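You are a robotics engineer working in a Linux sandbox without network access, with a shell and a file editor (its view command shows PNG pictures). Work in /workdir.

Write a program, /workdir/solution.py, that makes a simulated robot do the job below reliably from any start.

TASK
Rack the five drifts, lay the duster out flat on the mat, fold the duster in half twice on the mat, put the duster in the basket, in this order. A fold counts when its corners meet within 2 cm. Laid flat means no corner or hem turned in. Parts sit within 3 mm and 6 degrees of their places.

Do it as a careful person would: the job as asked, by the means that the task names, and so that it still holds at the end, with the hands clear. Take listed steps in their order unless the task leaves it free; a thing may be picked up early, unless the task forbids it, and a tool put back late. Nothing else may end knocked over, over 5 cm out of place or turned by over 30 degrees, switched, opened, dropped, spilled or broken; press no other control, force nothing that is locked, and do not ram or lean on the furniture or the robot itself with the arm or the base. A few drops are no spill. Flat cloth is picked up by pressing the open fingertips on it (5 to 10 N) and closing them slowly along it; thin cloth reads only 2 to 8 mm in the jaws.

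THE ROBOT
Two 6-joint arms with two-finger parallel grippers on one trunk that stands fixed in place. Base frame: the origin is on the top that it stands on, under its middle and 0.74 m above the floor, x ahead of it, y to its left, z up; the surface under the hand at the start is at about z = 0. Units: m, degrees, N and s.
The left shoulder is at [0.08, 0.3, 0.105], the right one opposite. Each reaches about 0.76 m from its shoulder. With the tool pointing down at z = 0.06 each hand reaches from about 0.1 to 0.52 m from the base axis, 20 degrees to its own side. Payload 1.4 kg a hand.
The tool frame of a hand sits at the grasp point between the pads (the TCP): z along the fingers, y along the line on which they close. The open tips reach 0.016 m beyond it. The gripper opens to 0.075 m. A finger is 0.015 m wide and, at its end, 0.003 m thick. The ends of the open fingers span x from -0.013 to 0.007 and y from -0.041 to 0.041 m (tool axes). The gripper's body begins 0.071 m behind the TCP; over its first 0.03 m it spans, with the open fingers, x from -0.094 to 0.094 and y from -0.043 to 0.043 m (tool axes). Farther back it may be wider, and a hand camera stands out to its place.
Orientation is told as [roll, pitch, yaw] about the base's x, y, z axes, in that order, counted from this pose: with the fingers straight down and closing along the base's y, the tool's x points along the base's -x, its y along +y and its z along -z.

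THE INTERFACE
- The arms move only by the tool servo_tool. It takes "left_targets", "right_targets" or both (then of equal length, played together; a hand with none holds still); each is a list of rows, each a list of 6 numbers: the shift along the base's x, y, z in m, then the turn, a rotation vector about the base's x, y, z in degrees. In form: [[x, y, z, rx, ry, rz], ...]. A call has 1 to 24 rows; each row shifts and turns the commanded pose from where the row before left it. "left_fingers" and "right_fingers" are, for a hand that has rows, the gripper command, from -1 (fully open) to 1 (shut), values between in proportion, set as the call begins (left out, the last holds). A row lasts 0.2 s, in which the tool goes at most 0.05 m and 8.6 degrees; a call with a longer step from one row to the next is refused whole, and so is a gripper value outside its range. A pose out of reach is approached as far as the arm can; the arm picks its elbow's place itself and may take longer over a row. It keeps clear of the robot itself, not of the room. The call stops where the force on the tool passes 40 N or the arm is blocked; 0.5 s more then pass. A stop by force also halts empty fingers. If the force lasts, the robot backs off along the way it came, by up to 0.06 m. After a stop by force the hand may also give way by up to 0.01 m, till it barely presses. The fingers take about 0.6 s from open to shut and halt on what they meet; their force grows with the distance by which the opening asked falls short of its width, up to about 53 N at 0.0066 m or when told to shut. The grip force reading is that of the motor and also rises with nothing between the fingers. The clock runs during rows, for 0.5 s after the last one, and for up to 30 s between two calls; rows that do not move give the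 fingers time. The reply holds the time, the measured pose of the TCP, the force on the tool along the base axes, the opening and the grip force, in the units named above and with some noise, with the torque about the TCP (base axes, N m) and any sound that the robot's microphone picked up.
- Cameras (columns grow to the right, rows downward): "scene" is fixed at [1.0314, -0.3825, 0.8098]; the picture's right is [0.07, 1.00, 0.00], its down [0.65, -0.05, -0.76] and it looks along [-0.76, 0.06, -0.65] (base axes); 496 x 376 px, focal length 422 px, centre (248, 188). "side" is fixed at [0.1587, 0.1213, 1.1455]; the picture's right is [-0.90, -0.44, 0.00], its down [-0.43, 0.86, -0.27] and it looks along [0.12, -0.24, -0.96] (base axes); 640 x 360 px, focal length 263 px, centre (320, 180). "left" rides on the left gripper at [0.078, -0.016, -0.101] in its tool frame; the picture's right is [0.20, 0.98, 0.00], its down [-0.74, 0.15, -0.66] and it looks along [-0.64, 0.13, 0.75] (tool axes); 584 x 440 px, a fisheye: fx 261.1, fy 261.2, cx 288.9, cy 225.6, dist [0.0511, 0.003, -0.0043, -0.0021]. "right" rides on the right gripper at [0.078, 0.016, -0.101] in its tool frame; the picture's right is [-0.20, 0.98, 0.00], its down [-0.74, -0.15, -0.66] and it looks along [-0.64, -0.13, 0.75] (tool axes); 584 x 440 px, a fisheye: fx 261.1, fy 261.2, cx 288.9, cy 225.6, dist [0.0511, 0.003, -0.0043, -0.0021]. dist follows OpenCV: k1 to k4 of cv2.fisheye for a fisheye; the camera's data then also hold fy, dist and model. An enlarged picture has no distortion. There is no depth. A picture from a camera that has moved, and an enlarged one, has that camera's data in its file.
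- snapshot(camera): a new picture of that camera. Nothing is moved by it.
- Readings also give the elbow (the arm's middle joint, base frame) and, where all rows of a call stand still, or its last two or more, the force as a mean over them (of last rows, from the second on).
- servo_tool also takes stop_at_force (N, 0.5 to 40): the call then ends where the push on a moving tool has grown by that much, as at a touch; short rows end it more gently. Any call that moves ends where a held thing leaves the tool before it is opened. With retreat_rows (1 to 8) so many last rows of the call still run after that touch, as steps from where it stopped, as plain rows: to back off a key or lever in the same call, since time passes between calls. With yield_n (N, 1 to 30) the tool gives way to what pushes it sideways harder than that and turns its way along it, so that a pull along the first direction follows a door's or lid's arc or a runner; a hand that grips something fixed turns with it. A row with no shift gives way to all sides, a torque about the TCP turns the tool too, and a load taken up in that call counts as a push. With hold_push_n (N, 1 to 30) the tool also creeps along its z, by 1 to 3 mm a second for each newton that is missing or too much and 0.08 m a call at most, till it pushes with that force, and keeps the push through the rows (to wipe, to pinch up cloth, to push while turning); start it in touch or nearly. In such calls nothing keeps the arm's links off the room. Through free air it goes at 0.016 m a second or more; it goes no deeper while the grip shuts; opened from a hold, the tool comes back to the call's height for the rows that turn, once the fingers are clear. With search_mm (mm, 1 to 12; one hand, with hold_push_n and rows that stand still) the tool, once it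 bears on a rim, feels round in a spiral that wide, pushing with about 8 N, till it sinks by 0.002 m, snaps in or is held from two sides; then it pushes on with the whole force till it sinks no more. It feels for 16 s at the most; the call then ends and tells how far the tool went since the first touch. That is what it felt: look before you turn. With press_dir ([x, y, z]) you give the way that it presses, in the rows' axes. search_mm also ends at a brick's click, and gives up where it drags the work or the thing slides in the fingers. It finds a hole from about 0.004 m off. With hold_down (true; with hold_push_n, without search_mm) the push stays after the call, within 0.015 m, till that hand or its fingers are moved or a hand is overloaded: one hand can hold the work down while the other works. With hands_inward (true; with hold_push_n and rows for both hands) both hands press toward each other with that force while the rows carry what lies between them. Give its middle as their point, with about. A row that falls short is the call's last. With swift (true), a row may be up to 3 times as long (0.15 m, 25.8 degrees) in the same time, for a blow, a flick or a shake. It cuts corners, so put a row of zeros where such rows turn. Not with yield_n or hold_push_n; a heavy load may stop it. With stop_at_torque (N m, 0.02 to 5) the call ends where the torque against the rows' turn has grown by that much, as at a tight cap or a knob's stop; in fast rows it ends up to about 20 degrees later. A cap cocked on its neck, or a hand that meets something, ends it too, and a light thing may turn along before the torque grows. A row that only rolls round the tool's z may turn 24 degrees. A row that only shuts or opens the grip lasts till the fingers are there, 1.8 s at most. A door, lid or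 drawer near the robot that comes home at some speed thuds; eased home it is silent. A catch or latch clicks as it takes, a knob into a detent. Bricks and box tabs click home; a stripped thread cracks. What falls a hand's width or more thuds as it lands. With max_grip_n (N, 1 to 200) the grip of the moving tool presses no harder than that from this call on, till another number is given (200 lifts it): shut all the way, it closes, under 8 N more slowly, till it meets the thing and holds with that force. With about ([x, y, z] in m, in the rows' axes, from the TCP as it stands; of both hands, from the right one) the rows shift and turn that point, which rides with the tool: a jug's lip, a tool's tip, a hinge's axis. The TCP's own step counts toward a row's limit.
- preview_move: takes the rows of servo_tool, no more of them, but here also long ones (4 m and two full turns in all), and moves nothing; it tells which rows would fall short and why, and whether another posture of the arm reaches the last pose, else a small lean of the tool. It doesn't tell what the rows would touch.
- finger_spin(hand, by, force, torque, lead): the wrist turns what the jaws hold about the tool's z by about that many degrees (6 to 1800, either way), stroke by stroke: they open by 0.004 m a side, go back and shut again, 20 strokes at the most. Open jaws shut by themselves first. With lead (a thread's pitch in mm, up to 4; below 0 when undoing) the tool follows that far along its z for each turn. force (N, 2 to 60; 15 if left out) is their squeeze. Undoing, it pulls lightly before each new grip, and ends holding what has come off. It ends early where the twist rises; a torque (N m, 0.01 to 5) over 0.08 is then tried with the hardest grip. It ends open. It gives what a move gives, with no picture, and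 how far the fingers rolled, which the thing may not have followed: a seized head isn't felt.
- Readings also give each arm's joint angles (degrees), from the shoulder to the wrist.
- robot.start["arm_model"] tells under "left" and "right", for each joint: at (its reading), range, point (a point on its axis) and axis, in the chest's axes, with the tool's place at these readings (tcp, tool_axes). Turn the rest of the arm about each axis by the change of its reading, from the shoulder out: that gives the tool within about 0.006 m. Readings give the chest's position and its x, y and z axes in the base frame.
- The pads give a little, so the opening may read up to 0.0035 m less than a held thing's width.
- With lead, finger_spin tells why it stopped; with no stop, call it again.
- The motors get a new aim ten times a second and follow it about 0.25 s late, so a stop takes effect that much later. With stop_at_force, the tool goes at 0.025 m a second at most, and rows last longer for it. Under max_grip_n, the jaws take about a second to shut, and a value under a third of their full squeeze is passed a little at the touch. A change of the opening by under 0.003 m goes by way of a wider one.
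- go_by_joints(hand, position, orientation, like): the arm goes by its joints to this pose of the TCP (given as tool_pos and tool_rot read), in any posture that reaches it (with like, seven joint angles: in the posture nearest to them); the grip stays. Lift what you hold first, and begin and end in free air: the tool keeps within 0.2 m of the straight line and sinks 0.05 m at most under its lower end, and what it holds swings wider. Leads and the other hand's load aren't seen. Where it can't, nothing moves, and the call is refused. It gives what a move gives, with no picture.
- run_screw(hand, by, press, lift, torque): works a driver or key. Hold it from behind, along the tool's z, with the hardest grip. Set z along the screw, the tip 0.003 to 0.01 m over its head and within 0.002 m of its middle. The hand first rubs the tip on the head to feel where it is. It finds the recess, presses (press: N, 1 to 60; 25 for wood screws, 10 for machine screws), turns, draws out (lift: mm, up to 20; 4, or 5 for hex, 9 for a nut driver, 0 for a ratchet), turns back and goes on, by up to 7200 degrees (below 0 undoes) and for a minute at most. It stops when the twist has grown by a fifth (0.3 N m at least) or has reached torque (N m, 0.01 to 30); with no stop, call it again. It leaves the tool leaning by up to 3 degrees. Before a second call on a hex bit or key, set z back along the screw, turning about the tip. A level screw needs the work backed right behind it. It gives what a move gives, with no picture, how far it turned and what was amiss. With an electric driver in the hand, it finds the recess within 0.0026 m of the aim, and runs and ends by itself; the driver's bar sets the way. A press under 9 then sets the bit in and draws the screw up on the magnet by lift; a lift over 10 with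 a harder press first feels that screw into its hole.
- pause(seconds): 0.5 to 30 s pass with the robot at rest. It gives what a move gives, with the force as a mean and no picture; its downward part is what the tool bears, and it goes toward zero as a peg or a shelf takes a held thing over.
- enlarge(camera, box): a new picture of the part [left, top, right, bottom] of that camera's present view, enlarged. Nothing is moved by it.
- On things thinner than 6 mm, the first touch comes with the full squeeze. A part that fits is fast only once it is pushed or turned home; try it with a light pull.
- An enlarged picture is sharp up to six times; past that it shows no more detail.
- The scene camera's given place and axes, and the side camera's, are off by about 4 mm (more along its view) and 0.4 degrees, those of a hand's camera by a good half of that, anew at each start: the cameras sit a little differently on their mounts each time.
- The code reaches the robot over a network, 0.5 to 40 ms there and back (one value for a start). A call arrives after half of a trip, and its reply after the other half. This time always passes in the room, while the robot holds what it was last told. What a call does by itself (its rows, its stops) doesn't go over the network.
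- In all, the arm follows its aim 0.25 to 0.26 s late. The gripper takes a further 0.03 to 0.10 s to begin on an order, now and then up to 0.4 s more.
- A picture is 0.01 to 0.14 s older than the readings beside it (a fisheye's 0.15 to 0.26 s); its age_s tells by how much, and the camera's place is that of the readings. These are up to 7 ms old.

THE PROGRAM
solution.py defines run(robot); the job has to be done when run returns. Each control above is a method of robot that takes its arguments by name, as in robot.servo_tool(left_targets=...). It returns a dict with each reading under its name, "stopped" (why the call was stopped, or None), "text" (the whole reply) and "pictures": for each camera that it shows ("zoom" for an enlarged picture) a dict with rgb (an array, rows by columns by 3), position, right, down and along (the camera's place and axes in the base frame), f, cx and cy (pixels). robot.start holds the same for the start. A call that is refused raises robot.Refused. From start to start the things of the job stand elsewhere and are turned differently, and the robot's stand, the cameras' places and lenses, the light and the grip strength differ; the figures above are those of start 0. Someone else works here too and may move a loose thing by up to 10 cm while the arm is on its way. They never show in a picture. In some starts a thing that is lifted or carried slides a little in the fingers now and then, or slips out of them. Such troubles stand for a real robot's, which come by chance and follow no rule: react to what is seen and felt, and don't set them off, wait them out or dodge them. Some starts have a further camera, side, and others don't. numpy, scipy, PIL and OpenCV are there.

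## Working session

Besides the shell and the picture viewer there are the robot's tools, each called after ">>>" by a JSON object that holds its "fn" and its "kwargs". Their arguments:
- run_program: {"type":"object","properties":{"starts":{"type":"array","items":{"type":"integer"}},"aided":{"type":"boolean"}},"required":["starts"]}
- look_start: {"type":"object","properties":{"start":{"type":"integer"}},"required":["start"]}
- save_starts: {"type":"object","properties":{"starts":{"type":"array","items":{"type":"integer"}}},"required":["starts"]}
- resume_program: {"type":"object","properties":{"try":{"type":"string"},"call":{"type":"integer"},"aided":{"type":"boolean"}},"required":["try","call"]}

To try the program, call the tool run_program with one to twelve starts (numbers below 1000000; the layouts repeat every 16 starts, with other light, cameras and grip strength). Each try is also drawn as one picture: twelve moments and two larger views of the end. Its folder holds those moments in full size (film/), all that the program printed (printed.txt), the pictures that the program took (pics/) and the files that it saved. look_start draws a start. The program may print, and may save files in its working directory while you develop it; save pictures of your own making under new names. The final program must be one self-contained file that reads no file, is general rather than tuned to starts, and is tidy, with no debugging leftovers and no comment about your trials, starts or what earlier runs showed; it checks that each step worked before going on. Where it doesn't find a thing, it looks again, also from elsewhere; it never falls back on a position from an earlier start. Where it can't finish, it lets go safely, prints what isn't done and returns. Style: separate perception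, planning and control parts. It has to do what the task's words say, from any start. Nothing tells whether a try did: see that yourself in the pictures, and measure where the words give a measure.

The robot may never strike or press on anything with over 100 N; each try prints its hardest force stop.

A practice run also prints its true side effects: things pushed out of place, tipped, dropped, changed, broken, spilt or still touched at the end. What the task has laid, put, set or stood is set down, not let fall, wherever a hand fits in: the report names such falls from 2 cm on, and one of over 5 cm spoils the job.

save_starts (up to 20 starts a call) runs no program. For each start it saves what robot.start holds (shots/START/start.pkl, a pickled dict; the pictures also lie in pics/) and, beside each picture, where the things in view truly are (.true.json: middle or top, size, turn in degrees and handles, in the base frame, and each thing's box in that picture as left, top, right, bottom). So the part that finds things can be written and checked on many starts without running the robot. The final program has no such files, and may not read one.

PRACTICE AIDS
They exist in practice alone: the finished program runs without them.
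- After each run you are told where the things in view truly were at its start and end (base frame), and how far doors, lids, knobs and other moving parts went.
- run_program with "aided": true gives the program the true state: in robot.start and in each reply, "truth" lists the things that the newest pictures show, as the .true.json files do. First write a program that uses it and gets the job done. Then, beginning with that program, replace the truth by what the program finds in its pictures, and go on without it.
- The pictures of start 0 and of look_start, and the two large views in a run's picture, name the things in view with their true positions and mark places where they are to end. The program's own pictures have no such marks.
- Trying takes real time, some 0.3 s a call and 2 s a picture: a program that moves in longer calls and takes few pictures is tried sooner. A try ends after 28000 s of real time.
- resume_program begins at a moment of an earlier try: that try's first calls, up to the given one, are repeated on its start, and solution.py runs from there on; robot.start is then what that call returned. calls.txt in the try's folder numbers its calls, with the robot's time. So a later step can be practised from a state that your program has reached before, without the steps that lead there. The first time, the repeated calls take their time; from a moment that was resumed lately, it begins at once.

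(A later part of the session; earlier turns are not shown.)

```bash
cd /workdir && cat src/82_duster.py src/90_run.py
```

```text
# ======================================================================================
# The job: the duster
# ======================================================================================

PINCH_PUSH = {"hold_push_n": 8, "press_dir": [0, 0, -1]}
STROKE_PUSH = {"hold_push_n": 6, "press_dir": [0, 0, -1]}
STROKE_STOOP = 1.5
CARRY = 0.14
MOST_ATTEMPTS, MOST_MOVES = 8, 24


class Dusting:
    """Lays the duster flat on the mat, folds it twice and puts it in the basket."""

    def __init__(self, rig, mat, rack):
        self.rig, self.mat, self.rack = rig, mat, rack
        self.random = np.random.default_rng(0)
        self.views, self.basket = [], None
        self.holding, self.history = set(), ["start"]

    def run(self):
        for _ in range(MOST_ATTEMPTS):
            try:
                self.stow(self.fold_again(self.fold(self.flatten())))
                return
            except Mishap as mishap:
                print(f"The duster: {mishap}.")
                self.free_hands()
        raise GiveUp("the duster would not stay folded")

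    # ---------------------------------------------------------------- looking

    def glance(self, reach=0.25):
        """The duster's outline as the cameras show it from where they are, or None."""
        middle = at_height(self.mat.frame.centre + [0.04, reach - 0.25], 0.0)
        self.views = [self.rig.look_closer(camera, middle, reach) for camera in self.rig.fixed] + list(map(self.rig.look, HANDS))
        return find_duster(self.views, self.mat, self.rack)

    def outline(self):
        return need(self.glance(), "it was lost from sight")

    def survey(self):
        """Finds the basket and the duster's outline, with both hands out of the way."""
        rig = self.rig
        for left, right, reach in ((lookout(LEFT, self.mat), lookout(RIGHT, self.mat), 0.25),
                                   (overlooking(LEFT, 20), overlooking(RIGHT, 35), 0.42),
                                   (lookout(LEFT, self.mat), overlooking(RIGHT, -30), 0.42)):
            rig.withdraw({LEFT: left, RIGHT: right})
            outline = self.glance(reach)
            self.basket = find_basket(self.views + list(map(rig.look, rig.fixed)), self.mat)
            if self.basket and outline and outline.tips and (reach > 0.25 or self.mat.beyond(outline.middle) < 0):
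                return outline
        raise GiveUp("the duster was not found" if self.basket else "the basket was not found")

    def check_unmoved(self, outline):
        view = self.rig.look_closer(next(iter(self.rig.fixed)), at_height(outline.middle, 0.0), 0.28)
        need(not has_moved(self.views[0], view, self.mat), "it is not where it was")

    # ---------------------------------------------------------------- handling

    def holds(self, hand):
        return 0.0004 < self.rig.opening(hand) < 0.02

    def hover_over(self, poses, opening):
        need(self.rig.travel({hand: within_reach(hand, pose.moved(0.045 * UP)) for hand, pose in poses.items()}, opening), "the way was blocked")
        for hand in poses:
            self.rig.look(hand)

    def touch_down(self, poses, opening=None):
        self.rig.line(shifted(poses, 0.015 * UP), opening=opening)
        self.rig.settle(shifted(poses, 0.013 * UP), within=0.003, tries=2)
        need(self.rig.line(shifted(poses, -0.004 * UP), speed=CREEP, free=False), "the hand did not get down to it")

    def shut_on_cloth(self, hands):
        """Presses the open fingertips down and shuts them along the cloth."""
        self.rig.hold(hands, rows=5, **PINCH_PUSH)
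        self.rig.hold(hands, rows=6, opening=0.0, **PINCH_PUSH)
        self.holding.update(hands)
        self.lift(hands, 0.025, opening=0.0)

    def lift(self, hands, height, opening=None):
        goals = {hand: self.rig.pose(hand).moved(height * UP) for hand in hands}
        self.rig.line(goals, opening=opening)
        self.rig.settle(goals, within=0.012, tries=2)

    def pinch(self, grips, outline):
        """Takes hold of the cloth; a hand that misses tries once more, a little farther in."""
        self.hover_over({hand: grip.pose for hand, grip in grips.items()}, JAW_SPAN)
        self.check_unmoved(outline)
        for deeper in (0.0, 0.007):
            poses = {hand: grip.pose.moved(at_height(deeper * grip.tip.inward, 0.0)) for hand, grip in grips.items()}
            self.touch_down(poses, {hand: grips[hand].opening + deeper for hand in poses})
            self.shut_on_cloth(poses)
            grips = {hand: grip for hand, grip in grips.items() if not self.holds(hand)}
            if not grips:
                return
        raise Mishap("the fingers missed it")

    def carry(self, *stretches):
        for stations in stretches:
            need(self.rig.line(*stations, speed=CARRY, opening=0.0), "the move was cut short")
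            need(all(map(self.holds, self.holding)), "it slipped out of the fingers")

    def release(self, hands, opening=0.05):
        """Opens the fingers just above the cloth and draws them back."""
        rig = self.rig
        poses = {hand: rig.pose(hand) for hand in hands}
        rig.hold(poses, rows=2, opening={hand: min(opening, 0.016 / (abs(pose.axes[2, 1]) + 1e-3)) for hand, pose in poses.items()})
        back = {hand: pose.moved(0.01 * UP - 0.025 * pose.axes[:, 2]) for hand, pose in poses.items()}
        rig.line(back, shifted(back, 0.03 * UP), speed=2 * CREEP)
        self.holding -= set(poses)

    def free_hands(self):
        """Lowers whatever the hands still hold onto the mat and opens them."""
        rig = self.rig
        self.holding = set(filter(self.holds, self.holding))
        tips = {hand: rig.pose(hand).at(TIP) for hand in self.holding}
        if not tips:
            return
        middle = np.mean(list(tips.values()), axis=0)
        if middle[2] > 0.07 or middle[0] > self.mat.table_rim - 0.05:
            for hand in set(HANDS) - self.holding:
                rig.travel({hand: lookout(hand, self.mat)}, opening=JAW_SPAN)
            above = shifted({hand: rig.pose(hand) for hand in tips}, max(0.12 - middle[2], 0.0) * UP)
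            rig.line(above, shifted(above, at_height(flat_place(self.mat) + [0.03, 0.03] - middle[:2], 0.0)))
        for z, speed in ((0.05, SLOW), (0.025, CREEP)):
            rig.line({hand: set_lower(hand, rig.pose(hand), z) for hand in tips}, speed=speed)
        self.release(tips)

    def press(self, spots):
        poses = pressing({hand: at_height(spot, CLOTH_LEVEL) for hand, spot in spots.items()}, self.rig.poses())
        self.hover_over(poses, 0.01)
        self.touch_down(poses)
        self.rig.hold(poses, rows=6, **STROKE_PUSH)

    def pat(self, hand, spot):
        """Flattens what a pinch has raised."""
        self.press({hand: spot})
        self.lift([hand], 0.05)

    def stroke(self, starts, ends):
        """Presses shut fingertips on the cloth and draws it along the mat, each hand from its start to its end.

        The soft wrists lag behind; they catch up as the fingers are slowly taken off.
        """
        rig = self.rig
        self.press(starts)
        goals = pressing({hand: rig.pose(hand).at(TIP) + at_height(ends[hand] - starts[hand], 0.0) for hand in starts}, rig.poses())
        paths = steered({hand: straight(hand, rig.pose(hand), goal, count=10) for hand, goal in goals.items()}, rig.poses())
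        if rig.move({hand: [stooping(hand, pose, STROKE_STOOP) for pose in path] for hand, path in paths.items()}, 2 * CREEP, free=False, onward=True):
            rig.move({hand: [stooping(hand, path[-1], sign * STROKE_STOOP) for sign in (1, -1)] for hand, path in paths.items()},
                     CREEP / 6, free=False, onward=True)
        self.lift(starts, 0.05)

    def gather(self, neck):
        """Shuts the right hand round all the layers at a neck, which it first looks at closely. Returns the neck that it took."""
        self.hover_over({RIGHT: at_neck(neck)}, JAW_SPAN)
        view = self.rig.look_closer(RIGHT, at_height(neck.centre, CLOTH_LEVEL), 0.08)
        neck = need(find_duster([view], self.mat, self.rack, CLOTH_LEVEL + 0.004), "it is not where it was").neck(neck.yaw)
        self.touch_down({RIGHT: at_neck(neck)})
        self.shut_on_cloth([RIGHT])
        need(self.holds(RIGHT), "the fingers missed its corner")
        return neck

    # ---------------------------------------------------------------- the steps

    def let_hang(self):
        """Lets the held hem fall open over the table's rim, provided that enough lies on the table to bear it."""
        self.release([RIGHT])
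        self.rig.travel({RIGHT: lookout(RIGHT, self.mat)}, opening=JAW_SPAN)
        outline = self.glance()
        need(outline and outline.area * np.mean(outline.cells[:, 0] < self.mat.table_rim - 0.12) > 0.11, "too little of it lies on the table")
        self.release([LEFT])

    def flatten(self):
        """Moves the duster until it lies flat on the mat. Returns its outline."""
        history, passed_over = self.history, np.full(2, np.inf)
        for _ in range(MOST_MOVES):
            outline = self.survey()
            if is_spread(outline) and self.mat.beyond(outline.rim).max() < 0.016 + 0.007 * history[-3:].count("back"):
                return outline
            try:
                if is_to_be_drawn_back(outline, history, self.mat):
                    history.append("back")
                    self.stroke(*drawing_back(outline, self.mat))
                    continue
                move = (next_laying(outline, history, self.mat)
                        or drawing_out(tip_to_draw(outline, passed_over, self.mat, self.basket, self.random), self.mat))
                history.append(move.kind)
                passed_over = move.grips[min(move.grips)].spot
                self.pinch(move.grips, outline)
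                self.carry(*move.stretches)
                passed_over = self.rig.pose(min(move.grips)).at(TIP)[:2]
                if passed_over[0] > self.mat.table_rim:
                    self.let_hang()
                else:
                    self.release(move.grips)
            except Mishap as mishap:
                print(f"The duster: {mishap}.")
                self.free_hands()
        raise GiveUp("the duster would not lie flat")

    def fold(self, flat):
        """Folds the flat duster in half; the left hand keeps its hold on the crease. Returns the outline."""
        rig, move = self.rig, need(first_fold(flat, self.mat), "its middle was not found")
        self.history.append(move.kind)
        self.pinch(move.grips, flat)
        self.carry(*move.stretches)
        self.release([RIGHT])
        rig.withdraw({RIGHT: lookout(RIGHT, self.mat)})
        outline = self.outline()
        need(is_halved(outline), "the first fold is not true")
        aside = {LEFT: making_way(rig.pose(LEFT).at(TIP), at_neck(outline.neck(45.0)), self.basket)}
        self.carry([aside])
        rig.settle(aside, within=0.004)
        return self.outline()

    def fold_again(self, halved):
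        """Hangs the halved duster by one end, trails the other one and brings the two together. Returns the outline."""
        self.history.append("second fold")
        rig, neck = self.rig, self.gather(halved.neck(45.0))
        left, right = (rig.pose(hand).at(TIP)[:2] for hand in HANDS)
        span = length(left - neck.centre) - 0.003
        self.carry(*trailing_end(left, right, span, self.mat))
        corner = self.outline().outermost(TRAIL_BEARING + 135)
        stations = doubling_back(corner, span)
        self.carry(stations)
        rig.look(RIGHT)
        rig.settle(stations[-1], within=0.003)
        for hand in HANDS:
            self.release([hand], 0.022)
        self.survey()
        self.pat(RIGHT, corner - 0.035 * heading(TRAIL_BEARING + 135))
        outline = self.survey()
        need(is_quartered(outline), "the second fold is not true")
        return outline

    def stow(self, quartered):
        """Takes the folded duster by the corner where all its layers are joined, and lays it in the basket."""
        neck = self.gather(quartered.neck(TRAIL_BEARING + 295))
        self.rig.withdraw({LEFT: overlooking(LEFT, 45)})
        self.carry(stowing(neck, self.basket))
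        self.release([RIGHT], 0.025)
        self.rig.withdraw({RIGHT: lookout(RIGHT, self.mat)})
        views = (self.rig.look_closer(camera, at_height(self.basket.frame.centre, 0.0), 0.17) for camera in (*self.rig.fixed, RIGHT))
        outlines = filter(None, (find_duster([view], self.mat, self.rack, 0.015) for view in views))
        need(any(is_quartered(outline) and self.basket.beyond(outline.rim).max() < 0.01 for outline in outlines),
             "it does not lie folded in the basket")


# ======================================================================================
# The job as a whole
# ======================================================================================


def run(robot):
    rig, steps, undone = Rig(robot), [], ["racking the drifts", "folding the duster and putting it in the basket"]
    try:
        rack = search_for(rig, Rack, FOOT[RIGHT] + [0.18, -0.3], 0.24, (-88, -40, -65))
        steps.append(Racking(rig, rack))
        steps[-1].run()
        undone.pop(0)
        steps.append(Dusting(rig, search_for(rig, Mat, FOOT[RIGHT] + [0.16, 0.05], 0.35, (-47, 0, 30)), rack))
        steps[-1].run()
        print("Done: the drifts are racked and the folded duster lies in the basket.")
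    except (GiveUp, Mishap, robot.Refused) as trouble:
        print(f"Not done: {' and '.join(undone)} ({trouble}).")
        for step in steps[-1:]:
            step.free_hands()
```

```bash
cd /workdir && cat src/64_cloth_plans.py
```

```text
# ======================================================================================
# Planning: how to hold and lay the duster
# ======================================================================================

LOOKOUT = {RIGHT: [-47, -40, 112, 79, 74, 105], LEFT: [43, 0, 70, 65, 57, 58]}
STROKE_YAW = {RIGHT: 30.0, LEFT: -10.0}
RELEASE_HEIGHT = 0.012
FOOT_SPARE = 0.145
# For the point midway between the hands: x and y from the flat duster's place, z, and the fingers' forward lean.
COURSES = {
    "diagonal": [(0.176, 0.0, 0.245, 0), (0.146, 0.0, 0.2, 0), (0.066, 0.0, 0.15, 0), (-0.054, 0.0, 0.05, 0), (-0.104, 0.0, RELEASE_HEIGHT, 0)],
    "edge": [(-0.07, -0.005, 0.31, 0), (-0.05, -0.005, 0.28, 0), (0.055, 0.0, 0.21, 0), (0.185, 0.015, 0.07, 0), (0.226, 0.02, 0.03, 0)],
    "hem": [(-0.045, -0.005, 0.28, 0), (-0.025, -0.005, 0.255, 0), (0.07, 0.0, 0.19, 0), (0.185, 0.015, 0.07, 0), (0.218, 0.02, 0.03, 0)],
    "fold": [(0.18, 0.0, 0.15, 0), (0.165, 0.0, 0.125, 10), (0.1, 0.0, 0.09, 20), (0.005, 0.0, 0.04, 30), (-0.022, 0.0, RELEASE_HEIGHT, 30)],
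}
FOLD_LEAD = 0.002
TRAIL_START, TRAIL_BEARING = np.array([0.21, 0.05]), -155.0


def lookout(hand, mat):
    """A pose from which the hand's camera overlooks the mat."""
    aside = mat.frame.centre[1] - FOOT[RIGHT][1] + 0.02 if hand == LEFT else 0.0
    return tool_pose(hand, LOOKOUT[hand]).moved(np.array([0.0, aside, 0.0]))


def flat_place(mat):
    """Where the duster is to lie flat: at the mat's far edge, ahead of the right arm's foot."""
    play = (mat.size - DUSTER_SIDE) / 2 - [0.0, 0.002]
    return np.clip(FOOT[RIGHT] + [1.0, 0.02], mat.frame.centre - play, mat.frame.centre + play)


class Grip(NamedTuple):
    """How a hand pinches the cloth at a tip of its outline."""
    tip: Tip
    pose: Pose
    opening: float
    cost: float

    @property
    def yaw(self):
        return bearing(self.pose.axes[:, 1]) - 90

    @property
    def spot(self):
        return self.pose.at(TIP)[:2]


def grip_at(hand, tip, other, aim):
    """The best pinch at a tip: where the arm can, and always at a straight side, the jaws close along the rim.

    `other` is the other hand's pose; `aim` is the yaw that suits the move to come.
    """
    off, lean, _ = box_points(range(0, 360, 10 if tip.cover < 0.5 else 180), range(-20, 41, 5), (0,)).T
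    yaw, askew = bearing(tip.inward) + off, np.abs(wrap(off, 180)) / 90
    spots = tip.point + column(0.022 + 0.009 * askew) * tip.inward
    options = Pose.placing(TIP, at_height(spots, CLOTH_LEVEL + 0.0001 * np.abs(lean)), attitude(yaw, lean))
    cost = (30 * (hardship(hand, options) + hardship(hand, options.moved(0.03 * UP)) + crowding({hand: options, OTHER[hand]: other}))
            + 70 * askew + 0.7 * np.abs(lean) + 0.1 * sideways(hand, options) + 0.3 * np.abs(wrap(yaw - aim)))
    best = cost.argmin()
    return Grip(tip, options.item(best), 0.055 + 0.017 * askew[best], cost[best])


def grips_at(tips, mat, aims):
    """The best pinches of both hands at once, each at its tip."""
    pairs = []
    for first, second in (HANDS, HANDS[::-1]):
        grip = grip_at(first, tips[first], lookout(second, mat).moved(UP), aims[first])
        pairs.append({first: grip, second: grip_at(second, tips[second], grip.pose, aims[second])})
    return min(pairs, key=cost_of)


def cost_of(grips):
    return sum(grip.cost for grip in grips.values())


def holding_at(hand, xy, z, yaw, lean=0.0, towards=0.0):
    return holding_pose(hand, at_height(xy, z), leaning(lean, towards) @ attitude(yaw))


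def set_lower(hand, pose, z):
    """The pose that has the fingertips no higher than z, and the hand upright enough to keep off the table."""
    lean = np.degrees(np.arccos(np.clip(-pose.axes[2, 2], -1, 1)))
    return holding_pose(hand, np.minimum(pose.at(TIP), [np.inf, np.inf, z]), leaning(min(30 - lean, 0), bearing(pose.axes[:, 2])) @ pose.axes)


class Move(NamedTuple):
    """A way to move the duster: pinches, then stretches of stations, each a pose for every hand that holds."""
    kind: str
    grips: dict
    stretches: list


def tip_to_draw(outline, passed_over, mat, basket, random):
    """The tip that is most likely a corner and can be pinched, unless it is near the point to be passed over."""
    def doubt(tip):
        hindered = (max(0.16 - length(tip.point - FOOT[RIGHT]), 0.0) + max(tip.point[0] - mat.table_rim + 0.03, 0.0)
                    + max(0.045 - abs(basket.beyond(tip.point + 0.022 * tip.inward)), 0.0))
        return (tip.cover - 0.5 * length(tip.point - outline.middle) + 0.02 * random.normal()
                + 0.3 * (length(tip.point - passed_over) < 0.08) + 10 * hindered)

    return min([*outline.tips, Tip(outline.middle, unit(FOOT[RIGHT] - outline.middle))], key=doubt)


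def drawing_out(tip, mat):
    """The move that hangs the duster from one tip and trails it across the mat, which draws out the opposite corner."""
    start, end = mat.frame.centre + [0.15, -0.33], mat.frame.centre + [0.01, 0.17]
    yaw = max(bearing(start - end), arm_bearing(RIGHT, end) - 100)
    grip = grip_at(RIGHT, tip, lookout(LEFT, mat), bearing(tip.inward))
    above = (grip.spot + mat.frame.centre + [0.15, -0.1]) / 2
    up = [(above, 0.25, (wrap(grip.yaw) + yaw) / 2), (start + [0.0, 0.1], 0.42, yaw), (start, 0.45, yaw)]
    down = [(start + share * (end - start), z, yaw) for share, z in ((0.08, 0.37), (0.45, 0.16), (0.85, 0.04), (1.0, RELEASE_HEIGHT))]
    return Move("tip", {RIGHT: grip}, [[{RIGHT: holding_at(RIGHT, *station)} for station in way] for way in (up, down)])


def swivel_for(left, right):
    """The turn that brings two points side by side before the robot."""
    return wrap(90 - bearing(left - right))


def laying(kind, grips, span, place):
    """The move that hangs the duster between both hands and trails it onto the mat along the course of its kind."""
    left, right = grips[LEFT].spot, grips[RIGHT].spot
    swivel, middle, apart = swivel_for(left, right), (left + right) / 2, length(left - right)

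    def station(centre, z, lean=0.0, share=1.0):
        half = heading(90 - (1 - share) * swivel) * min(span, apart + share * (span - apart)) / 2
        return {hand: holding_at(hand, centre - MIRROR[hand] * half, z, grip.yaw + share * swivel, lean) for hand, grip in grips.items()}

    top, *rest = np.array(COURSES[kind]) + np.append(place, [0, 0])
    up = [station(middle + share * (top[:2] - middle), rise * top[2], 0.0, share) for share, rise in ((0.2, 0.45), (0.6, 0.85), (1.0, 1.0))]
    return Move(kind, grips, [up, [station(point[:2], *point[2:]) for point in rest]])


def best_grips(pairs, mat):
    """The best pinches at one of these pairs of tips, each given as left, right and an extra cost; or None."""
    options = []
    for left, right, extra in pairs:
        swivel = swivel_for(left.point, right.point)
        if abs(swivel) < 70 and max(left.point[0], right.point[0]) < mat.table_rim - 0.01:
            grips = grips_at({LEFT: left, RIGHT: right}, mat, {LEFT: -60 - swivel, RIGHT: -30 - swivel})
            if cost_of(grips) < 250:
                options.append((cost_of(grips) + extra, grips))
    return min(options, key=lambda option: option[0], default=(0, None))[1]


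def span_of(grips):
    return length(grips[LEFT].spot - grips[RIGHT].spot)


def laying_by_diagonal(outline, mat):
    """The move that lays the duster as a triangle, held by two opposite corners, or None."""
    grips = best_grips([(left, right, 0) for left, right in itertools.permutations(outline.tips, 2)
                        if length(left.point - right.point) > 0.365 and max(left.cover, right.cover) < 0.36], mat)
    return grips and laying("diagonal", grips, min(span_of(grips) + 0.015, 0.385), mat.frame.centre + [0.053, 0.012])


def laying_by_edge(outline, mat):
    """The move that opens a triangle, held by one of its ends and by the upper layer at its apex, or None."""
    apex, pairs = outline.tip_towards(0), []
    crossing = outline.corner_crossing(apex.point, bearing(-apex.inward))
    for end in outline.tips if crossing else []:
        bend, misfit = outline.bend_between(apex, end), length(apex.point - end.point) - DUSTER_SIDE
        if -0.07 < misfit < 0.025 and end.cover < 0.36 and bend < 0.03:
            pair = crossing.corner.deeper(0.032), end
            pairs.append((*sorted(pair, key=lambda tip: -tip.point[1]), 4000 * bend + 2000 * abs(misfit)))
    grips = best_grips(pairs, mat)
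    return grips and laying("edge", grips, min(span_of(grips) + 0.003, 0.265), flat_place(mat))


def laying_by_hem(outline, mat):
    """The move that lays an open duster anew, held at both sides just behind its far hem, or None."""
    left, right = outline.tip_towards(45).point, outline.tip_towards(-45).point
    along = unit(left - right)

    def side_tip(corner, inward):
        behind = corner + (0.04 + max(corner[0] - mat.table_rim + 0.04, 0.0)) * across(along)
        return Tip(outline.nearest_inside(behind, 0.02) - 0.02 * inward, inward)

    grips = best_grips([(side_tip(left, -along), side_tip(right, along), 0)], mat) if 0.22 < length(left - right) < 0.34 else None
    return grips and laying("hem", grips, min(span_of(grips) + 0.003, 0.27), flat_place(mat))


def since(history, *kinds):
    """The moves that came after the last one of these kinds."""
    return list(itertools.takewhile(lambda kind: kind not in kinds, reversed(history)))


def next_laying(outline, history, mat):
    """The move with both hands that opens the duster further after moves of these kinds, or None."""
    if history[-1] == "fold" or outline.area > 0.6 and since(history, "tip", "diagonal", "fold").count("hem") < 3:
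        return laying_by_hem(outline, mat)
    if history[-1] == "diagonal":
        return laying_by_edge(outline, mat)
    return laying_by_diagonal(outline, mat)


def is_to_be_drawn_back(outline, history, mat):
    """Whether the duster hangs over the table's rim, or lies open but not yet on the mat."""
    strokes = since(history, "edge", "hem")
    if outline.area < 0.45 or strokes not in ([], ["back"], ["back", "back"]) or mat.beyond(outline.rim).max() < 0.016:
        return False
    return not strokes or outline.area > 0.95 or outline.rim[:, 0].min() > mat.table_rim - DUSTER_SIDE + 0.015


def pressing(spots, resting):
    """The poses in which these hands press their shut fingertips on the cloth, each at its spot."""
    paths = steered({hand: [holding_pose(hand, spot, attitude(STROKE_YAW[hand]))] for hand, spot in spots.items()}, resting)
    return {hand: path[0] for hand, path in paths.items()}


def drawing_back(outline, mat):
    """Where the hands press on a duster that lies too far out, and where they draw it, which it follows with some lag.

    They keep away from a corner that is turned in and from the right arm's foot, and draw the hem taut between them.
    """
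    frame = Frame(outline.middle, outline.yaw())
    low, high = np.percentile(frame.to_local(outline.rim), [5, 95], axis=0)
    frame.centre = frame.to_base([low[0] + DUSTER_SIDE / 2, (low[1] + high[1]) / 2])
    starts, ends = {}, {}
    for hand in HANDS:
        side = np.array([0.0, -MIRROR[hand]])
        missing = length(outline.rim - frame.to_base(DUSTER_SIDE / 2 * (side - [1.0, 0.0]))).min()
        starts[hand] = outline.nearest_inside(frame.to_base([-0.112, 0.0] + np.clip(0.145 - 1.5 * missing, 0.07, 0.125) * side), 0.028)
        ends[hand] = flat_place(mat) + frame.to_local(starts[hand]) + 0.008 * side
    ahead, aside = ends[RIGHT] - FOOT[RIGHT]
    short = max(np.sqrt(max(FOOT_SPARE ** 2 - aside ** 2, 0.0)) - ahead, -0.012)
    return starts, {hand: end + [short, 0.0] for hand, end in ends.items()}


def first_fold(outline, mat):
    """The move that lifts a flat duster by the middles of two sides and lays the hanging halves on each other, or None."""
    frame, tips = Frame(outline.middle, outline.yaw()), {}
    for hand in HANDS:
        crossing = outline.crossing_near(frame.to_base([0.0, -MIRROR[hand] * CHECK]), frame.yaw)
        if crossing is None:
            return None
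        start, outward = crossing.point + FOLD_LEAD * crossing.ways[0], -MIRROR[hand] * crossing.ways[1]
        tips[hand] = Tip(start + outline.extent(start, outward) * outward, -outward).deeper(0.003)
    grips = grips_at(tips, mat, {LEFT: -90, RIGHT: -90})
    return laying("fold", grips, span_of(grips) + 0.003, flat_place(mat))


def rim_balls(basket):
    return np.insert(at_height(rectangle_rim(basket.frame, basket.size, 12)[0], basket.top - 0.01), 3, 0.015, axis=1)


def at_neck(neck):
    """The pose in which the right hand's fingertips stand on the mat at both sides of a neck."""
    return within_reach(RIGHT, Pose.placing(TIP, at_height(neck.centre, CLOTH_LEVEL), attitude(neck.yaw)))


def making_way(xy, right, basket):
    """The pose in which the left hand goes on holding the crease at xy and leaves most room for the right hand."""
    lean, towards, yaw = box_points(range(35, 61, 5), range(-70, 1, 10), range(-120, -89, 10)).T
    options = Pose.placing(TIP, at_height(xy, 0.022), leaning(lean, towards) @ attitude(yaw, 0 * yaw))
    cost = (awkwardness(LEFT, options, 0.0, rim_balls(basket)) + 0.5 * (lean - yaw)
            - 5000 * np.minimum(gap_between_arms({LEFT: options, RIGHT: right}), ARM_SPARE + 0.006))
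    return options.item(cost.argmin())


def holding_end(right, apart, z, ahead=0.0):
    """The station in which the hands hold the end of the halved duster, with the left one at `apart` from the right one."""
    towards, lean = bearing(-apart), 15 * unit(apart) + ahead * across(unit(-apart))
    return {LEFT: holding_at(LEFT, right + apart, max(z, 0.032), towards - 90, 35, towards),
            RIGHT: holding_at(RIGHT, right, z, towards + 50, length(lean), bearing(lean))}


def trailing_end(left, right, span, mat):
    """Stretches that hang the halved duster by the end held at these points, and trail its other end over the mat."""
    start, swivel = flat_place(mat) + TRAIL_START, wrap(TRAIL_BEARING - 90 - bearing(left - right))

    def station(xy, z, share=1.0):
        return holding_end(xy, span * heading(TRAIL_BEARING - 90 - (1 - share) * swivel), z)

    return [[station(right + way * (start - right), z, share) for way, z, share in ((0.2, 0.14, 0.4), (0.6, 0.27, 0.8), (1, 0.305, 1))],
            [station(start + way * heading(TRAIL_BEARING), z) for way, z in ((0.015, 0.27), (0.135, 0.2), (0.275, 0.14))]]


def doubling_back(corner, span):
    """Stations that bring the held end back over the trailed end, whose upper layer has its open corner here.

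    They come in low, which keeps the cloth taut; the hands draw together, so that neither pulls on the other.
    """
    goal = corner + [-0.013, -0.002]
    return [holding_end(goal + way * heading(TRAIL_BEARING), (span - slack) * heading(TRAIL_BEARING - 90), z, ahead)
            for way, z, ahead, slack in ((0.14, 0.115, 8, 0.0), (0.08, 0.065, 20, 0.002), (0.035, 0.032, 28, 0.004), (0.0, 0.018, 28, 0.006))]


def stowing(neck, basket):
    """Stations that draw the folded duster, held at this neck, over the basket's rim and along a diagonal of it."""
    diagonal = Frame(basket.frame.centre, 45 + wrap(basket.frame.yaw, 90))
    way = [(neck.centre + [-0.02, 0.04], 0.05, neck.yaw - 25)]
    way += [(np.maximum(diagonal.to_base(place), [0.15, -np.inf]), z, diagonal.yaw + turned) for place, z, turned in (
        ([-0.18, -0.04], 0.085, 40), ([-0.1, 0.01], 0.085, 15), ([0.0, 0.008], 0.075, 0), ([0.07, 0.0], 0.05, 0), ([0.09, 0.0], 0.02, 0))]
    return [{RIGHT: holding_at(RIGHT, *station)} for station in way]
```

```bash
cd /workdir && cat src/45_duster.py && cat exp/q2.py exp/s1.py exp/k0.py exp/w0.py exp/m1.py
```

```text
# ======================================================================================
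# Perception: the duster
# ======================================================================================

DUSTER_SIDE = 0.31
CHECK = DUSTER_SIDE / 4
CLOTH_LEVEL = MAT_TOP + 0.002
OUTLINE_EXCESS = 0.002
TIP_RADIUS = 0.035
NECK_WIDTH = 0.05


def is_duster(rgb):
    return (yellowness(rgb) > 0.27) & (greenness(rgb) < 0.02)


def duster_mask(views, places, z, witnesses=1):
    """Where at level z enough views show the duster, and none shows the mat or the table."""
    seen = bare = 0
    for view in views:
        rgb, shown = view.look_up(at_height(places, z))
        seen, bare = seen + (shown & is_duster(rgb)), bare + (shown & ~is_duster(rgb) & (rgb[..., 0] < 150))
    return (seen >= witnesses) & (bare == 0)


def red_lines(views, chart):
    """How strongly each cell of the chart shows a line of the duster's check; the sharper a view, the more it counts."""
    points, total, weights = at_height(chart.places(), CLOTH_LEVEL + 0.002), 0.0, 1e-6
    for view in views:
        rgb, shown = view.look_up(points)
        cloth = 1.0 * ndimage.binary_erosion(shown & is_duster(rgb), iterations=2)
        fine, broad = (ndimage.gaussian_filter(cloth * greenness(rgb), blur) / (ndimage.gaussian_filter(cloth, blur) + 1e-6)
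                       for blur in np.array([0.001, 0.005]) / chart.cell)
        weight = cloth * np.abs(np.linalg.det(np.stack(np.gradient(view.project(points), axis=(0, 1)), axis=-1)))
        total, weights = total + weight * (broad - fine), weights + weight
    return total / weights


class Tip(NamedTuple):
    """A point where the outline sticks out. Cloth covers a quarter of a disc round a right-angled one."""
    point: np.ndarray
    inward: np.ndarray
    cover: float = 0.5
    rim_index: int = 0

    def deeper(self, depth):
        return self._replace(point=self.point + depth * self.inward)


class Crossing(NamedTuple):
    """Where two lines of the check cross, and the ways in which they run."""
    point: np.ndarray
    ways: np.ndarray

    @property
    def corner(self):
        """The corner that lies one square of the check farther on."""
        return Tip(self.point + CHECK * self.ways.sum(axis=0), -unit(self.ways.sum(axis=0)), 0.25)


class Outline:
    """The duster as seen from above."""

    def __init__(self, chart, mask, views):
        self.chart, self.mask, self.views = chart, mask, views
        self.cells = chart.places()[mask]
        self.middle = self.cells.mean(axis=0)
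        self.area = len(self.cells) * (chart.cell / DUSTER_SIDE) ** 2
        pixels = max(cv2.findContours(mask.astype(np.uint8), cv2.RETR_EXTERNAL, cv2.CHAIN_APPROX_NONE)[0], key=len)[:, 0]
        self.rim = chart.place(pixels)
        disc = length(Chart.around(np.zeros(2), TIP_RADIUS, chart.cell).places()) < TIP_RADIUS
        cover = read_at(mean_over(mask, disc), pixels) + np.linspace(0, 1e-5, len(pixels))
        sharpest = (cover == ndimage.minimum_filter1d(cover, int(0.07 / chart.cell), mode="wrap")) & (cover < 0.46)
        self.tips = [Tip(self.rim[i], self.inward_at(self.rim[i]), cover[i], i) for i in np.flatnonzero(sharpest)]

    def inward_at(self, point):
        return unit(self.cells[length(self.cells - point) < 1.3 * TIP_RADIUS].mean(axis=0) - point)

    def rim_between(self, first, second):
        """The shorter stretch of the rim from one tip to another."""
        steps = int(wrap(second.rim_index - first.rim_index, len(self.rim)))
        return self.rim.take(first.rim_index + np.sign(steps) * np.arange(abs(steps) + 1), axis=0, mode="wrap")

    def bend_between(self, first, second):
        """How far the rim strays from the straight line between two tips."""
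        return np.abs((self.rim_between(first, second) - first.point) @ across(unit(second.point - first.point))).max()

    def outermost(self, outward):
        """The point of the rim that lies farthest towards this bearing, or one for each of many."""
        return self.rim[np.argmax(self.rim @ heading(outward).T, axis=0)]

    def sides(self):
        """The width and the length of the smallest rectangle round the outline."""
        return np.sort(cv2.minAreaRect((1000 * self.rim).astype(np.float32))[1]) / 1000

    def tip_towards(self, outward):
        index = np.argmax(self.rim @ heading(outward))
        return min(self.tips, key=lambda tip: abs(wrap(tip.rim_index - index, len(self.rim))))

    def nearest_inside(self, point, depth):
        """The place nearest to a point among those that lie this deep within the outline."""
        depths = ndimage.distance_transform_edt(self.mask)[self.mask] * self.chart.cell
        return self.cells[np.argmin(length(self.cells - point) + 10 * np.maximum(depth - depths, 0.0))]

    def yaw(self):
        """How far the check is turned."""
        lines = red_lines(self.views, Chart.around(self.middle, 0.13, 0.001))
        slope = ndimage.gaussian_filter(lines, 1.5, order=(1, 0)) + 1j * ndimage.gaussian_filter(lines, 1.5, order=(0, 1))
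        return np.angle(np.sum(slope ** 4 / (np.abs(slope) ** 2 + 1e-12)), deg=True) / 4

    def crossing_near(self, place, yaw):
        """The crossing of the check that lies nearest to a place, with its lines about along and across `yaw`; or None."""
        chart, window = Chart.around(place, 0.09, 0.001), Chart.around(np.zeros(2), 0.04, 0.001).places()
        lines = np.minimum(red_lines(self.views, chart), 0.05)
        ways = heading(yaw + np.array([[0.0], [90.0]]) + np.arange(-24, 25))
        scores = np.array([[mean_over(lines, np.exp(-(window @ across(way) / 0.001) ** 2) * (length(window) < 0.04))
                            for way in fan] for fan in ways])
        near = np.abs(Frame(place, yaw).to_local(chart.places())).max(axis=-1) < CHECK / 2
        strength = near * np.sqrt(scores.max(axis=1).clip(0.0).prod(axis=0))
        row, col = np.unravel_index(strength.argmax(), strength.shape)
        if strength.max() < 0.01:
            return None
        return Crossing(chart.place([col, row]), np.array([fan[score[:, row, col].argmax()] for fan, score in zip(ways, scores)]))

    def corner_crossing(self, corner, outward):
        """The upper layer's last crossing before a corner of the outline that points to this bearing; or None."""
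        return self.crossing_near(corner - 1.9 * CHECK * heading(outward), outward - 45)

    def extent(self, start, way):
        """How far the outline goes on from a place within it."""
        cells = Frame(start, bearing(way)).to_local(self.cells)
        return np.sum((cells[:, 0] > 0) * np.maximum(1 - np.abs(cells[:, 1]) / 0.015, 0.0)) * self.chart.cell ** 2 / 0.015

    def margins(self, crossing):
        """How far lower layers stick out at the two hems that meet in the corner beyond this crossing."""
        return np.array([self.extent(crossing.point + CHECK / 2 * other, way) - CHECK - OUTLINE_EXCESS
                         for way, other in (crossing.ways, crossing.ways[::-1])]).clip(0.0)

    def neck(self, outward, width=NECK_WIDTH):
        """Where the corner that points to this bearing is just narrow enough to lie between the open jaws."""
        corner = Frame(self.outermost(outward), outward)
        cells = corner.to_local(self.cells[length(self.cells - corner.centre) < 0.075])
        for depth in np.arange(0.038, 0.012, -0.002):
            row = cells[np.abs(cells[:, 0] + depth) < 0.002, 1]
            if len(row) and np.ptp(row) < width:
                break
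        return Frame(corner.to_base([-depth, (row.min(initial=0) + row.max(initial=0)) / 2]), outward)


def cloth_chart(mat):
    return Chart(mat.frame.centre - [0.27, 0.36], mat.frame.centre + [0.27, 0.62], 0.0015)


def find_duster(views, mat, rack, level=CLOTH_LEVEL):
    """The duster's outline in these views, or None."""
    chart = cloth_chart(mat)
    places = chart.places()
    mask = duster_mask(views, places, level)
    for z in (0.012, 0.02):
        mask |= duster_mask(views, places, z, witnesses=3)
    mask &= (rack.beyond(places) > 0.012) & (places[..., 0] < mat.table_rim)
    mask = ndimage.binary_opening(ndimage.binary_fill_holes(ndimage.binary_closing(mask, iterations=2)))
    labels, count = ndimage.label(mask)
    sizes = np.bincount(labels[mask], minlength=1)
    return Outline(chart, labels == sizes.argmax(), views) if sizes.max() * chart.cell ** 2 > 0.004 else None


def has_moved(before, after, mat):
    """Whether the duster has left one place for another between two views of a fixed camera."""
    places = at_height(cloth_chart(mat).places()[::2, ::2], CLOTH_LEVEL)
    (then, shown_then), (now, shown_now) = before.look_up(places), after.look_up(places)
    change = (shown_then & shown_now) * (1 * is_duster(now) - is_duster(then))
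    return all(ndimage.binary_erosion(change == sign).sum() > 25 for sign in (-1, 1))


def is_spread(outline):
    """Whether the outline is the full square, with no corner or hem missing."""
    corners = outline.outermost(outline.yaw() + np.arange(45, 360, 90))
    return (outline.area > 1.015 and length(corners - np.roll(corners, 1, axis=0)).min() > 0.3
            and length(corners[:2] - corners[2:]).min() > 0.43)


def open_corners(outline):
    """For both ends of a halved duster: the upper corner, and how far beyond it the lower one is seen to lie; or None."""
    yaw = outline.yaw()
    right, left = (outline.crossing_near(outline.middle + CHECK * heading(yaw + 2 * side), yaw + side - 45) for side in (-45, 45))
    if not (right and left and 0.42 < outline.area < 0.62):
        return None
    (right_side, right_hem), (left_hem, left_side) = outline.margins(right), outline.margins(left)
    aside = (left_side - right_side) * heading(yaw + 90)
    return [(right.corner, right_hem * heading(yaw) + aside), (left.corner, left_hem * heading(yaw) + aside)]


def is_halved(outline):
    ends = open_corners(outline)
    return ends and all(length(shift) < 0.014 for _, shift in ends)


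def is_quartered(outline):
    return outline.sides()[1] < 0.19 and outline.area > 0.19
VAR=dict(cams=['scene','left'],ways=[[(0.04,-0.08,0.12,35),(0.09,-0.01,0.155,85),(0.125,0.07,0.165,120),(0.14,0.125,0.155,140),(0.145,0.135,0.13,148),(0.095,0.135,0.115,160,10),(0.04,0.135,0.07,172,20),(-0.01,0.14,0.02,180,30)]])
def rel(tag=''):
    c=np.array(SPY.truth['duster']['own_corners']); log(tag,(1000*(c-at_height(REF[0],0.0))).round().astype(int).tolist(),'max',round(1000*max(length(a-b) for a in c for b in c)))
REF=[np.array([0.404,-0.104])]
def main(robot):
    log(VAR)
    D=setup(robot); rig=D.rig; D.holding=set(HANDS); D.basket=Basket(Frame(np.array([0.261,0.221]),83.0))
    for h in HANDS: rig.look(h)
    l,r=(rig.pose(h).at(TIP)[:2] for h in HANDS); mid=(l+r)/2; log(mid,l,r)
    def st(x,y,z,a,lean=0): return {RIGHT:holding_at(RIGHT,mid+[x,y],z,-88+a,lean)}
    def Z(tag=''): [keep('z',[rig.look_closer(c,at_height(mid+[0.09,0.1],0.03),0.12)]) for c in VAR.get('cams',['scene'])]; rel(tag)
    D.release([LEFT]); rig.travel({LEFT:holding_at(LEFT,np.array([0.36,0.14]),0.1,-90,35,-90)})
    for way in VAR['ways']:
        for a in way[:-1]: D.carry([st(*a)]); [keep('z',[rig.look_closer(c,at_height(mid+[0.1,0.08],0.07),0.15)]) for c in VAR.get('cams',['scene'])]; rel(f'   {a}')
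        D.carry([st(*way[-1])]); rig.settle(st(*way[-1]),0.003); Z(f'END {way[-1]}'); show(rig,RIGHT)
    D.release([RIGHT],0.02); D.survey(); Z('released')
VAR=dict(out=225,flip=-180,diag=135,first=[([-0.05,0.04],0.03,-20),([-0.07,0.12],0.03,-50),([-0.04,0.21],0.04,-85)],then=[([-0.13,0.11],0.075,-15),([-0.07,0.02],0.075,-25),([0.0,-0.008],0.07,0),([0.07,0],0.05,0),([0.09,0],0.02,0)])
def rel(tag=''):
    c=np.array(SPY.truth['duster']['own_corners']); log(tag,(1000*(c-at_height(c.mean(axis=0)[:2],0.0))).round().astype(int).tolist(),'max',round(1000*max(length(a-b) for a in c for b in c)))
def at_neck(neck): return within_reach(RIGHT, Pose.placing(TIP, at_height(neck.centre, CLOTH_LEVEL), attitude(neck.yaw+VAR['flip'])))
def main(robot):
    log(VAR)
    D=setup(robot); rig=D.rig; o=D.survey(); PHASE[0]='x'
    def Z(tag='',p=None): keep('z',[rig.look_closer('scene',rig.pose(RIGHT).at(TIP)*[1,1,0.5] if p is None else at_height(p,0.01),0.2)]); rel(tag)
    neck=D.gather(o.neck(VAR['out'])); Z('gathered')
    diagonal=Frame(D.basket.frame.centre,VAR['diag']+wrap(D.basket.frame.yaw,90))
    yaw=neck.yaw+VAR['flip']
    for xy,z,t in VAR["first"]: D.carry([{RIGHT:holding_at(RIGHT,neck.centre+xy,z,yaw+t)}]); Z()
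    for xy,z,t in VAR['then']: D.carry([{RIGHT:holding_at(RIGHT,diagonal.to_base(xy),z,diagonal.yaw+VAR['flip']+t)}]); Z()
    D.release([RIGHT],0.025); rig.withdraw({RIGHT:lookout(RIGHT,D.mat)}); Z('end',D.basket.frame.centre)
@after(Dusting,'gather')
def _(s,r,n): s.rig.withdraw({LEFT: overlooking(LEFT, 45)})
def ex(s): return dict(mat=s.mat.frame.__dict__,rack=s.rack.frame.__dict__)
def spread():
    t=SPY.truth.get('duster')
    if not t: return ''
    c=np.array(t['own_corners']); return ' '.join(f'{i}{j}:{1000*length(c[i]-c[j]):.0f}' for i,j in itertools.combinations(range(4),2) if length(c[i]-c[j])<0.1)+f' open {t["lies_open"]}'
PHASE=['state']
def before(cls,name):
    old=getattr(cls,name)
    def deco(f):
        def g(s,*a,**k):
            f(s,*a,**k); return old(s,*a,**k)
        setattr(cls,name,g)
    return deco
for _n in ('flatten','fold','fold_again','stow'):
    @before(Dusting,_n)
    def _(s,*a,_n=_n): PHASE[0]='state' if _n=='flatten' else _n; log('PHASE',_n,spread())
@after(Dusting,'stow')
def _(s,r,*a): log('PHASE done',spread())
@after(Dusting,'glance')
def _(s,r,*a):
    cloth_truth('STATE'); keep(PHASE[0],s.views,**ex(s))
    if r: log('  area',round(r.area,2),mm(r.sides()),spread(),*([[(mm(t.point),round(float(t.cover),2)) for t in r.tips]] if PHASE[0]=='state' else []))
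KIND=[None]
def noted(f):
    def g(*a):
        move=f(*a)
        if move: KIND[0]=move.kind; log('MOVED',move.kind,True,{h:(mm(g.spot),round(g.yaw),round(float(np.degrees(np.arccos(min(1,-g.pose.axes[2,2]))))),round(float(g.opening),3),round(g.cost)) for h,g in move.grips.items()})
        return move
    return g
laying=noted(laying); drawing_out=noted(drawing_out)
@after(Dusting,'stroke')
def _(s,r,starts,ends,*a): log('STROKED',{h:(mm(starts[h]),mm(ends[h]-starts[h]),mm(s.rig.pose(h).at(TIP)[:2]-ends[h])) for h in ends})
@after(Dusting,'shut_on_cloth')
def _(s,r,hands): log('  shut',{h:(s.rig.opening(h),SPY.last[h+'_grasp_force']) for h in hands})
@before(Dusting,'shut_on_cloth')
def _(s,hands):
    log('  down',{h:(mm(s.rig.pose(h).at(TIP)),tilt(s.rig,h)) for h in hands})
    if PHASE[0]!='state':
        for h in hands: keep('tip',[s.rig.look_closer(h,s.rig.pose(h).at(TIP),0.06)],**ex(s))
@after(Dusting,'gather')
def _(s,r,neck): log('GATHER',mm(neck.centre),mm(r.centre)); show(s.rig,RIGHT); keep('tip',[s.rig.look_closer('scene',s.rig.pose(RIGHT).at(TIP),0.08)]); cloth_truth()
@after(Rig,'move')
def _(s,r,*a,**k):
    if STROKING[0] and k.get('free') is False: log('  drag',r,{h:(mm(s.pose(h).at(TIP)),SPY.last[h+'_wrist_force'],s.arms[h].angles.round().tolist(),s.arms[h].lead.round().tolist()) for h in a[0]})
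STROKING=[0]
before(Dusting,'stroke')(lambda *a:STROKING.insert(0,1)); after(Dusting,'stroke')(lambda *a:STROKING.insert(0,0))
_oc=open_corners
def open_corners(o):
    r=_oc(o); t=SPY.truth.get('duster')
    if r and t:
        c=np.array(t['own_corners'])
        for k,(corner,shift) in enumerate(r):
            p=c[np.argsort(length(c[:,:2]-corner.point))[:2]]; p=p[p[:,2].argsort()]
            log('  OPEN',k,mm(shift),'true',mm(p[0]-p[1]),'upper err',mm(corner.point-p[1,:2]))
    return r
_st=stowing
@after(Dusting,'release')
def _(s,r,*a):
    if PHASE[0]=='stow':
        s.rig.travel({RIGHT:lookout(RIGHT,s.mat)}); keep('basket',[s.rig.look_closer('scene',at_height(s.basket.frame.centre,0.0),0.17)])
def zoom(D,tag='z',r=0.2,cams=('scene',),p=None):
    p=at_height(flat_place(D.mat)+[0.06,0],0.04) if p is None else p
    for c in cams: keep(tag,[D.rig.look_closer(c,p,r)])
    cloth_truth(tag); log(spread())
MOST_ATTEMPTS, MOST_MOVES = 1, 18
def main(robot): real_run(robot)
@before(Dusting,'release')
def _(s,hands,*a):
    if PHASE[0]=='fold_again' and LEFT in hands: peek(s); show(s.rig,RIGHT); show(s.rig,LEFT)
@after(Dusting,'release')
def _(s,r,*a):
    if PHASE[0]=='stow':
        s.rig.travel({RIGHT:lookout(RIGHT,s.mat)}); keep('basket',[s.rig.look_closer(c,at_height(s.basket.frame.centre,0.0),0.17) for c in ('scene',RIGHT)],**ex(s)); cloth_truth('BASKET'); log(spread())
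```

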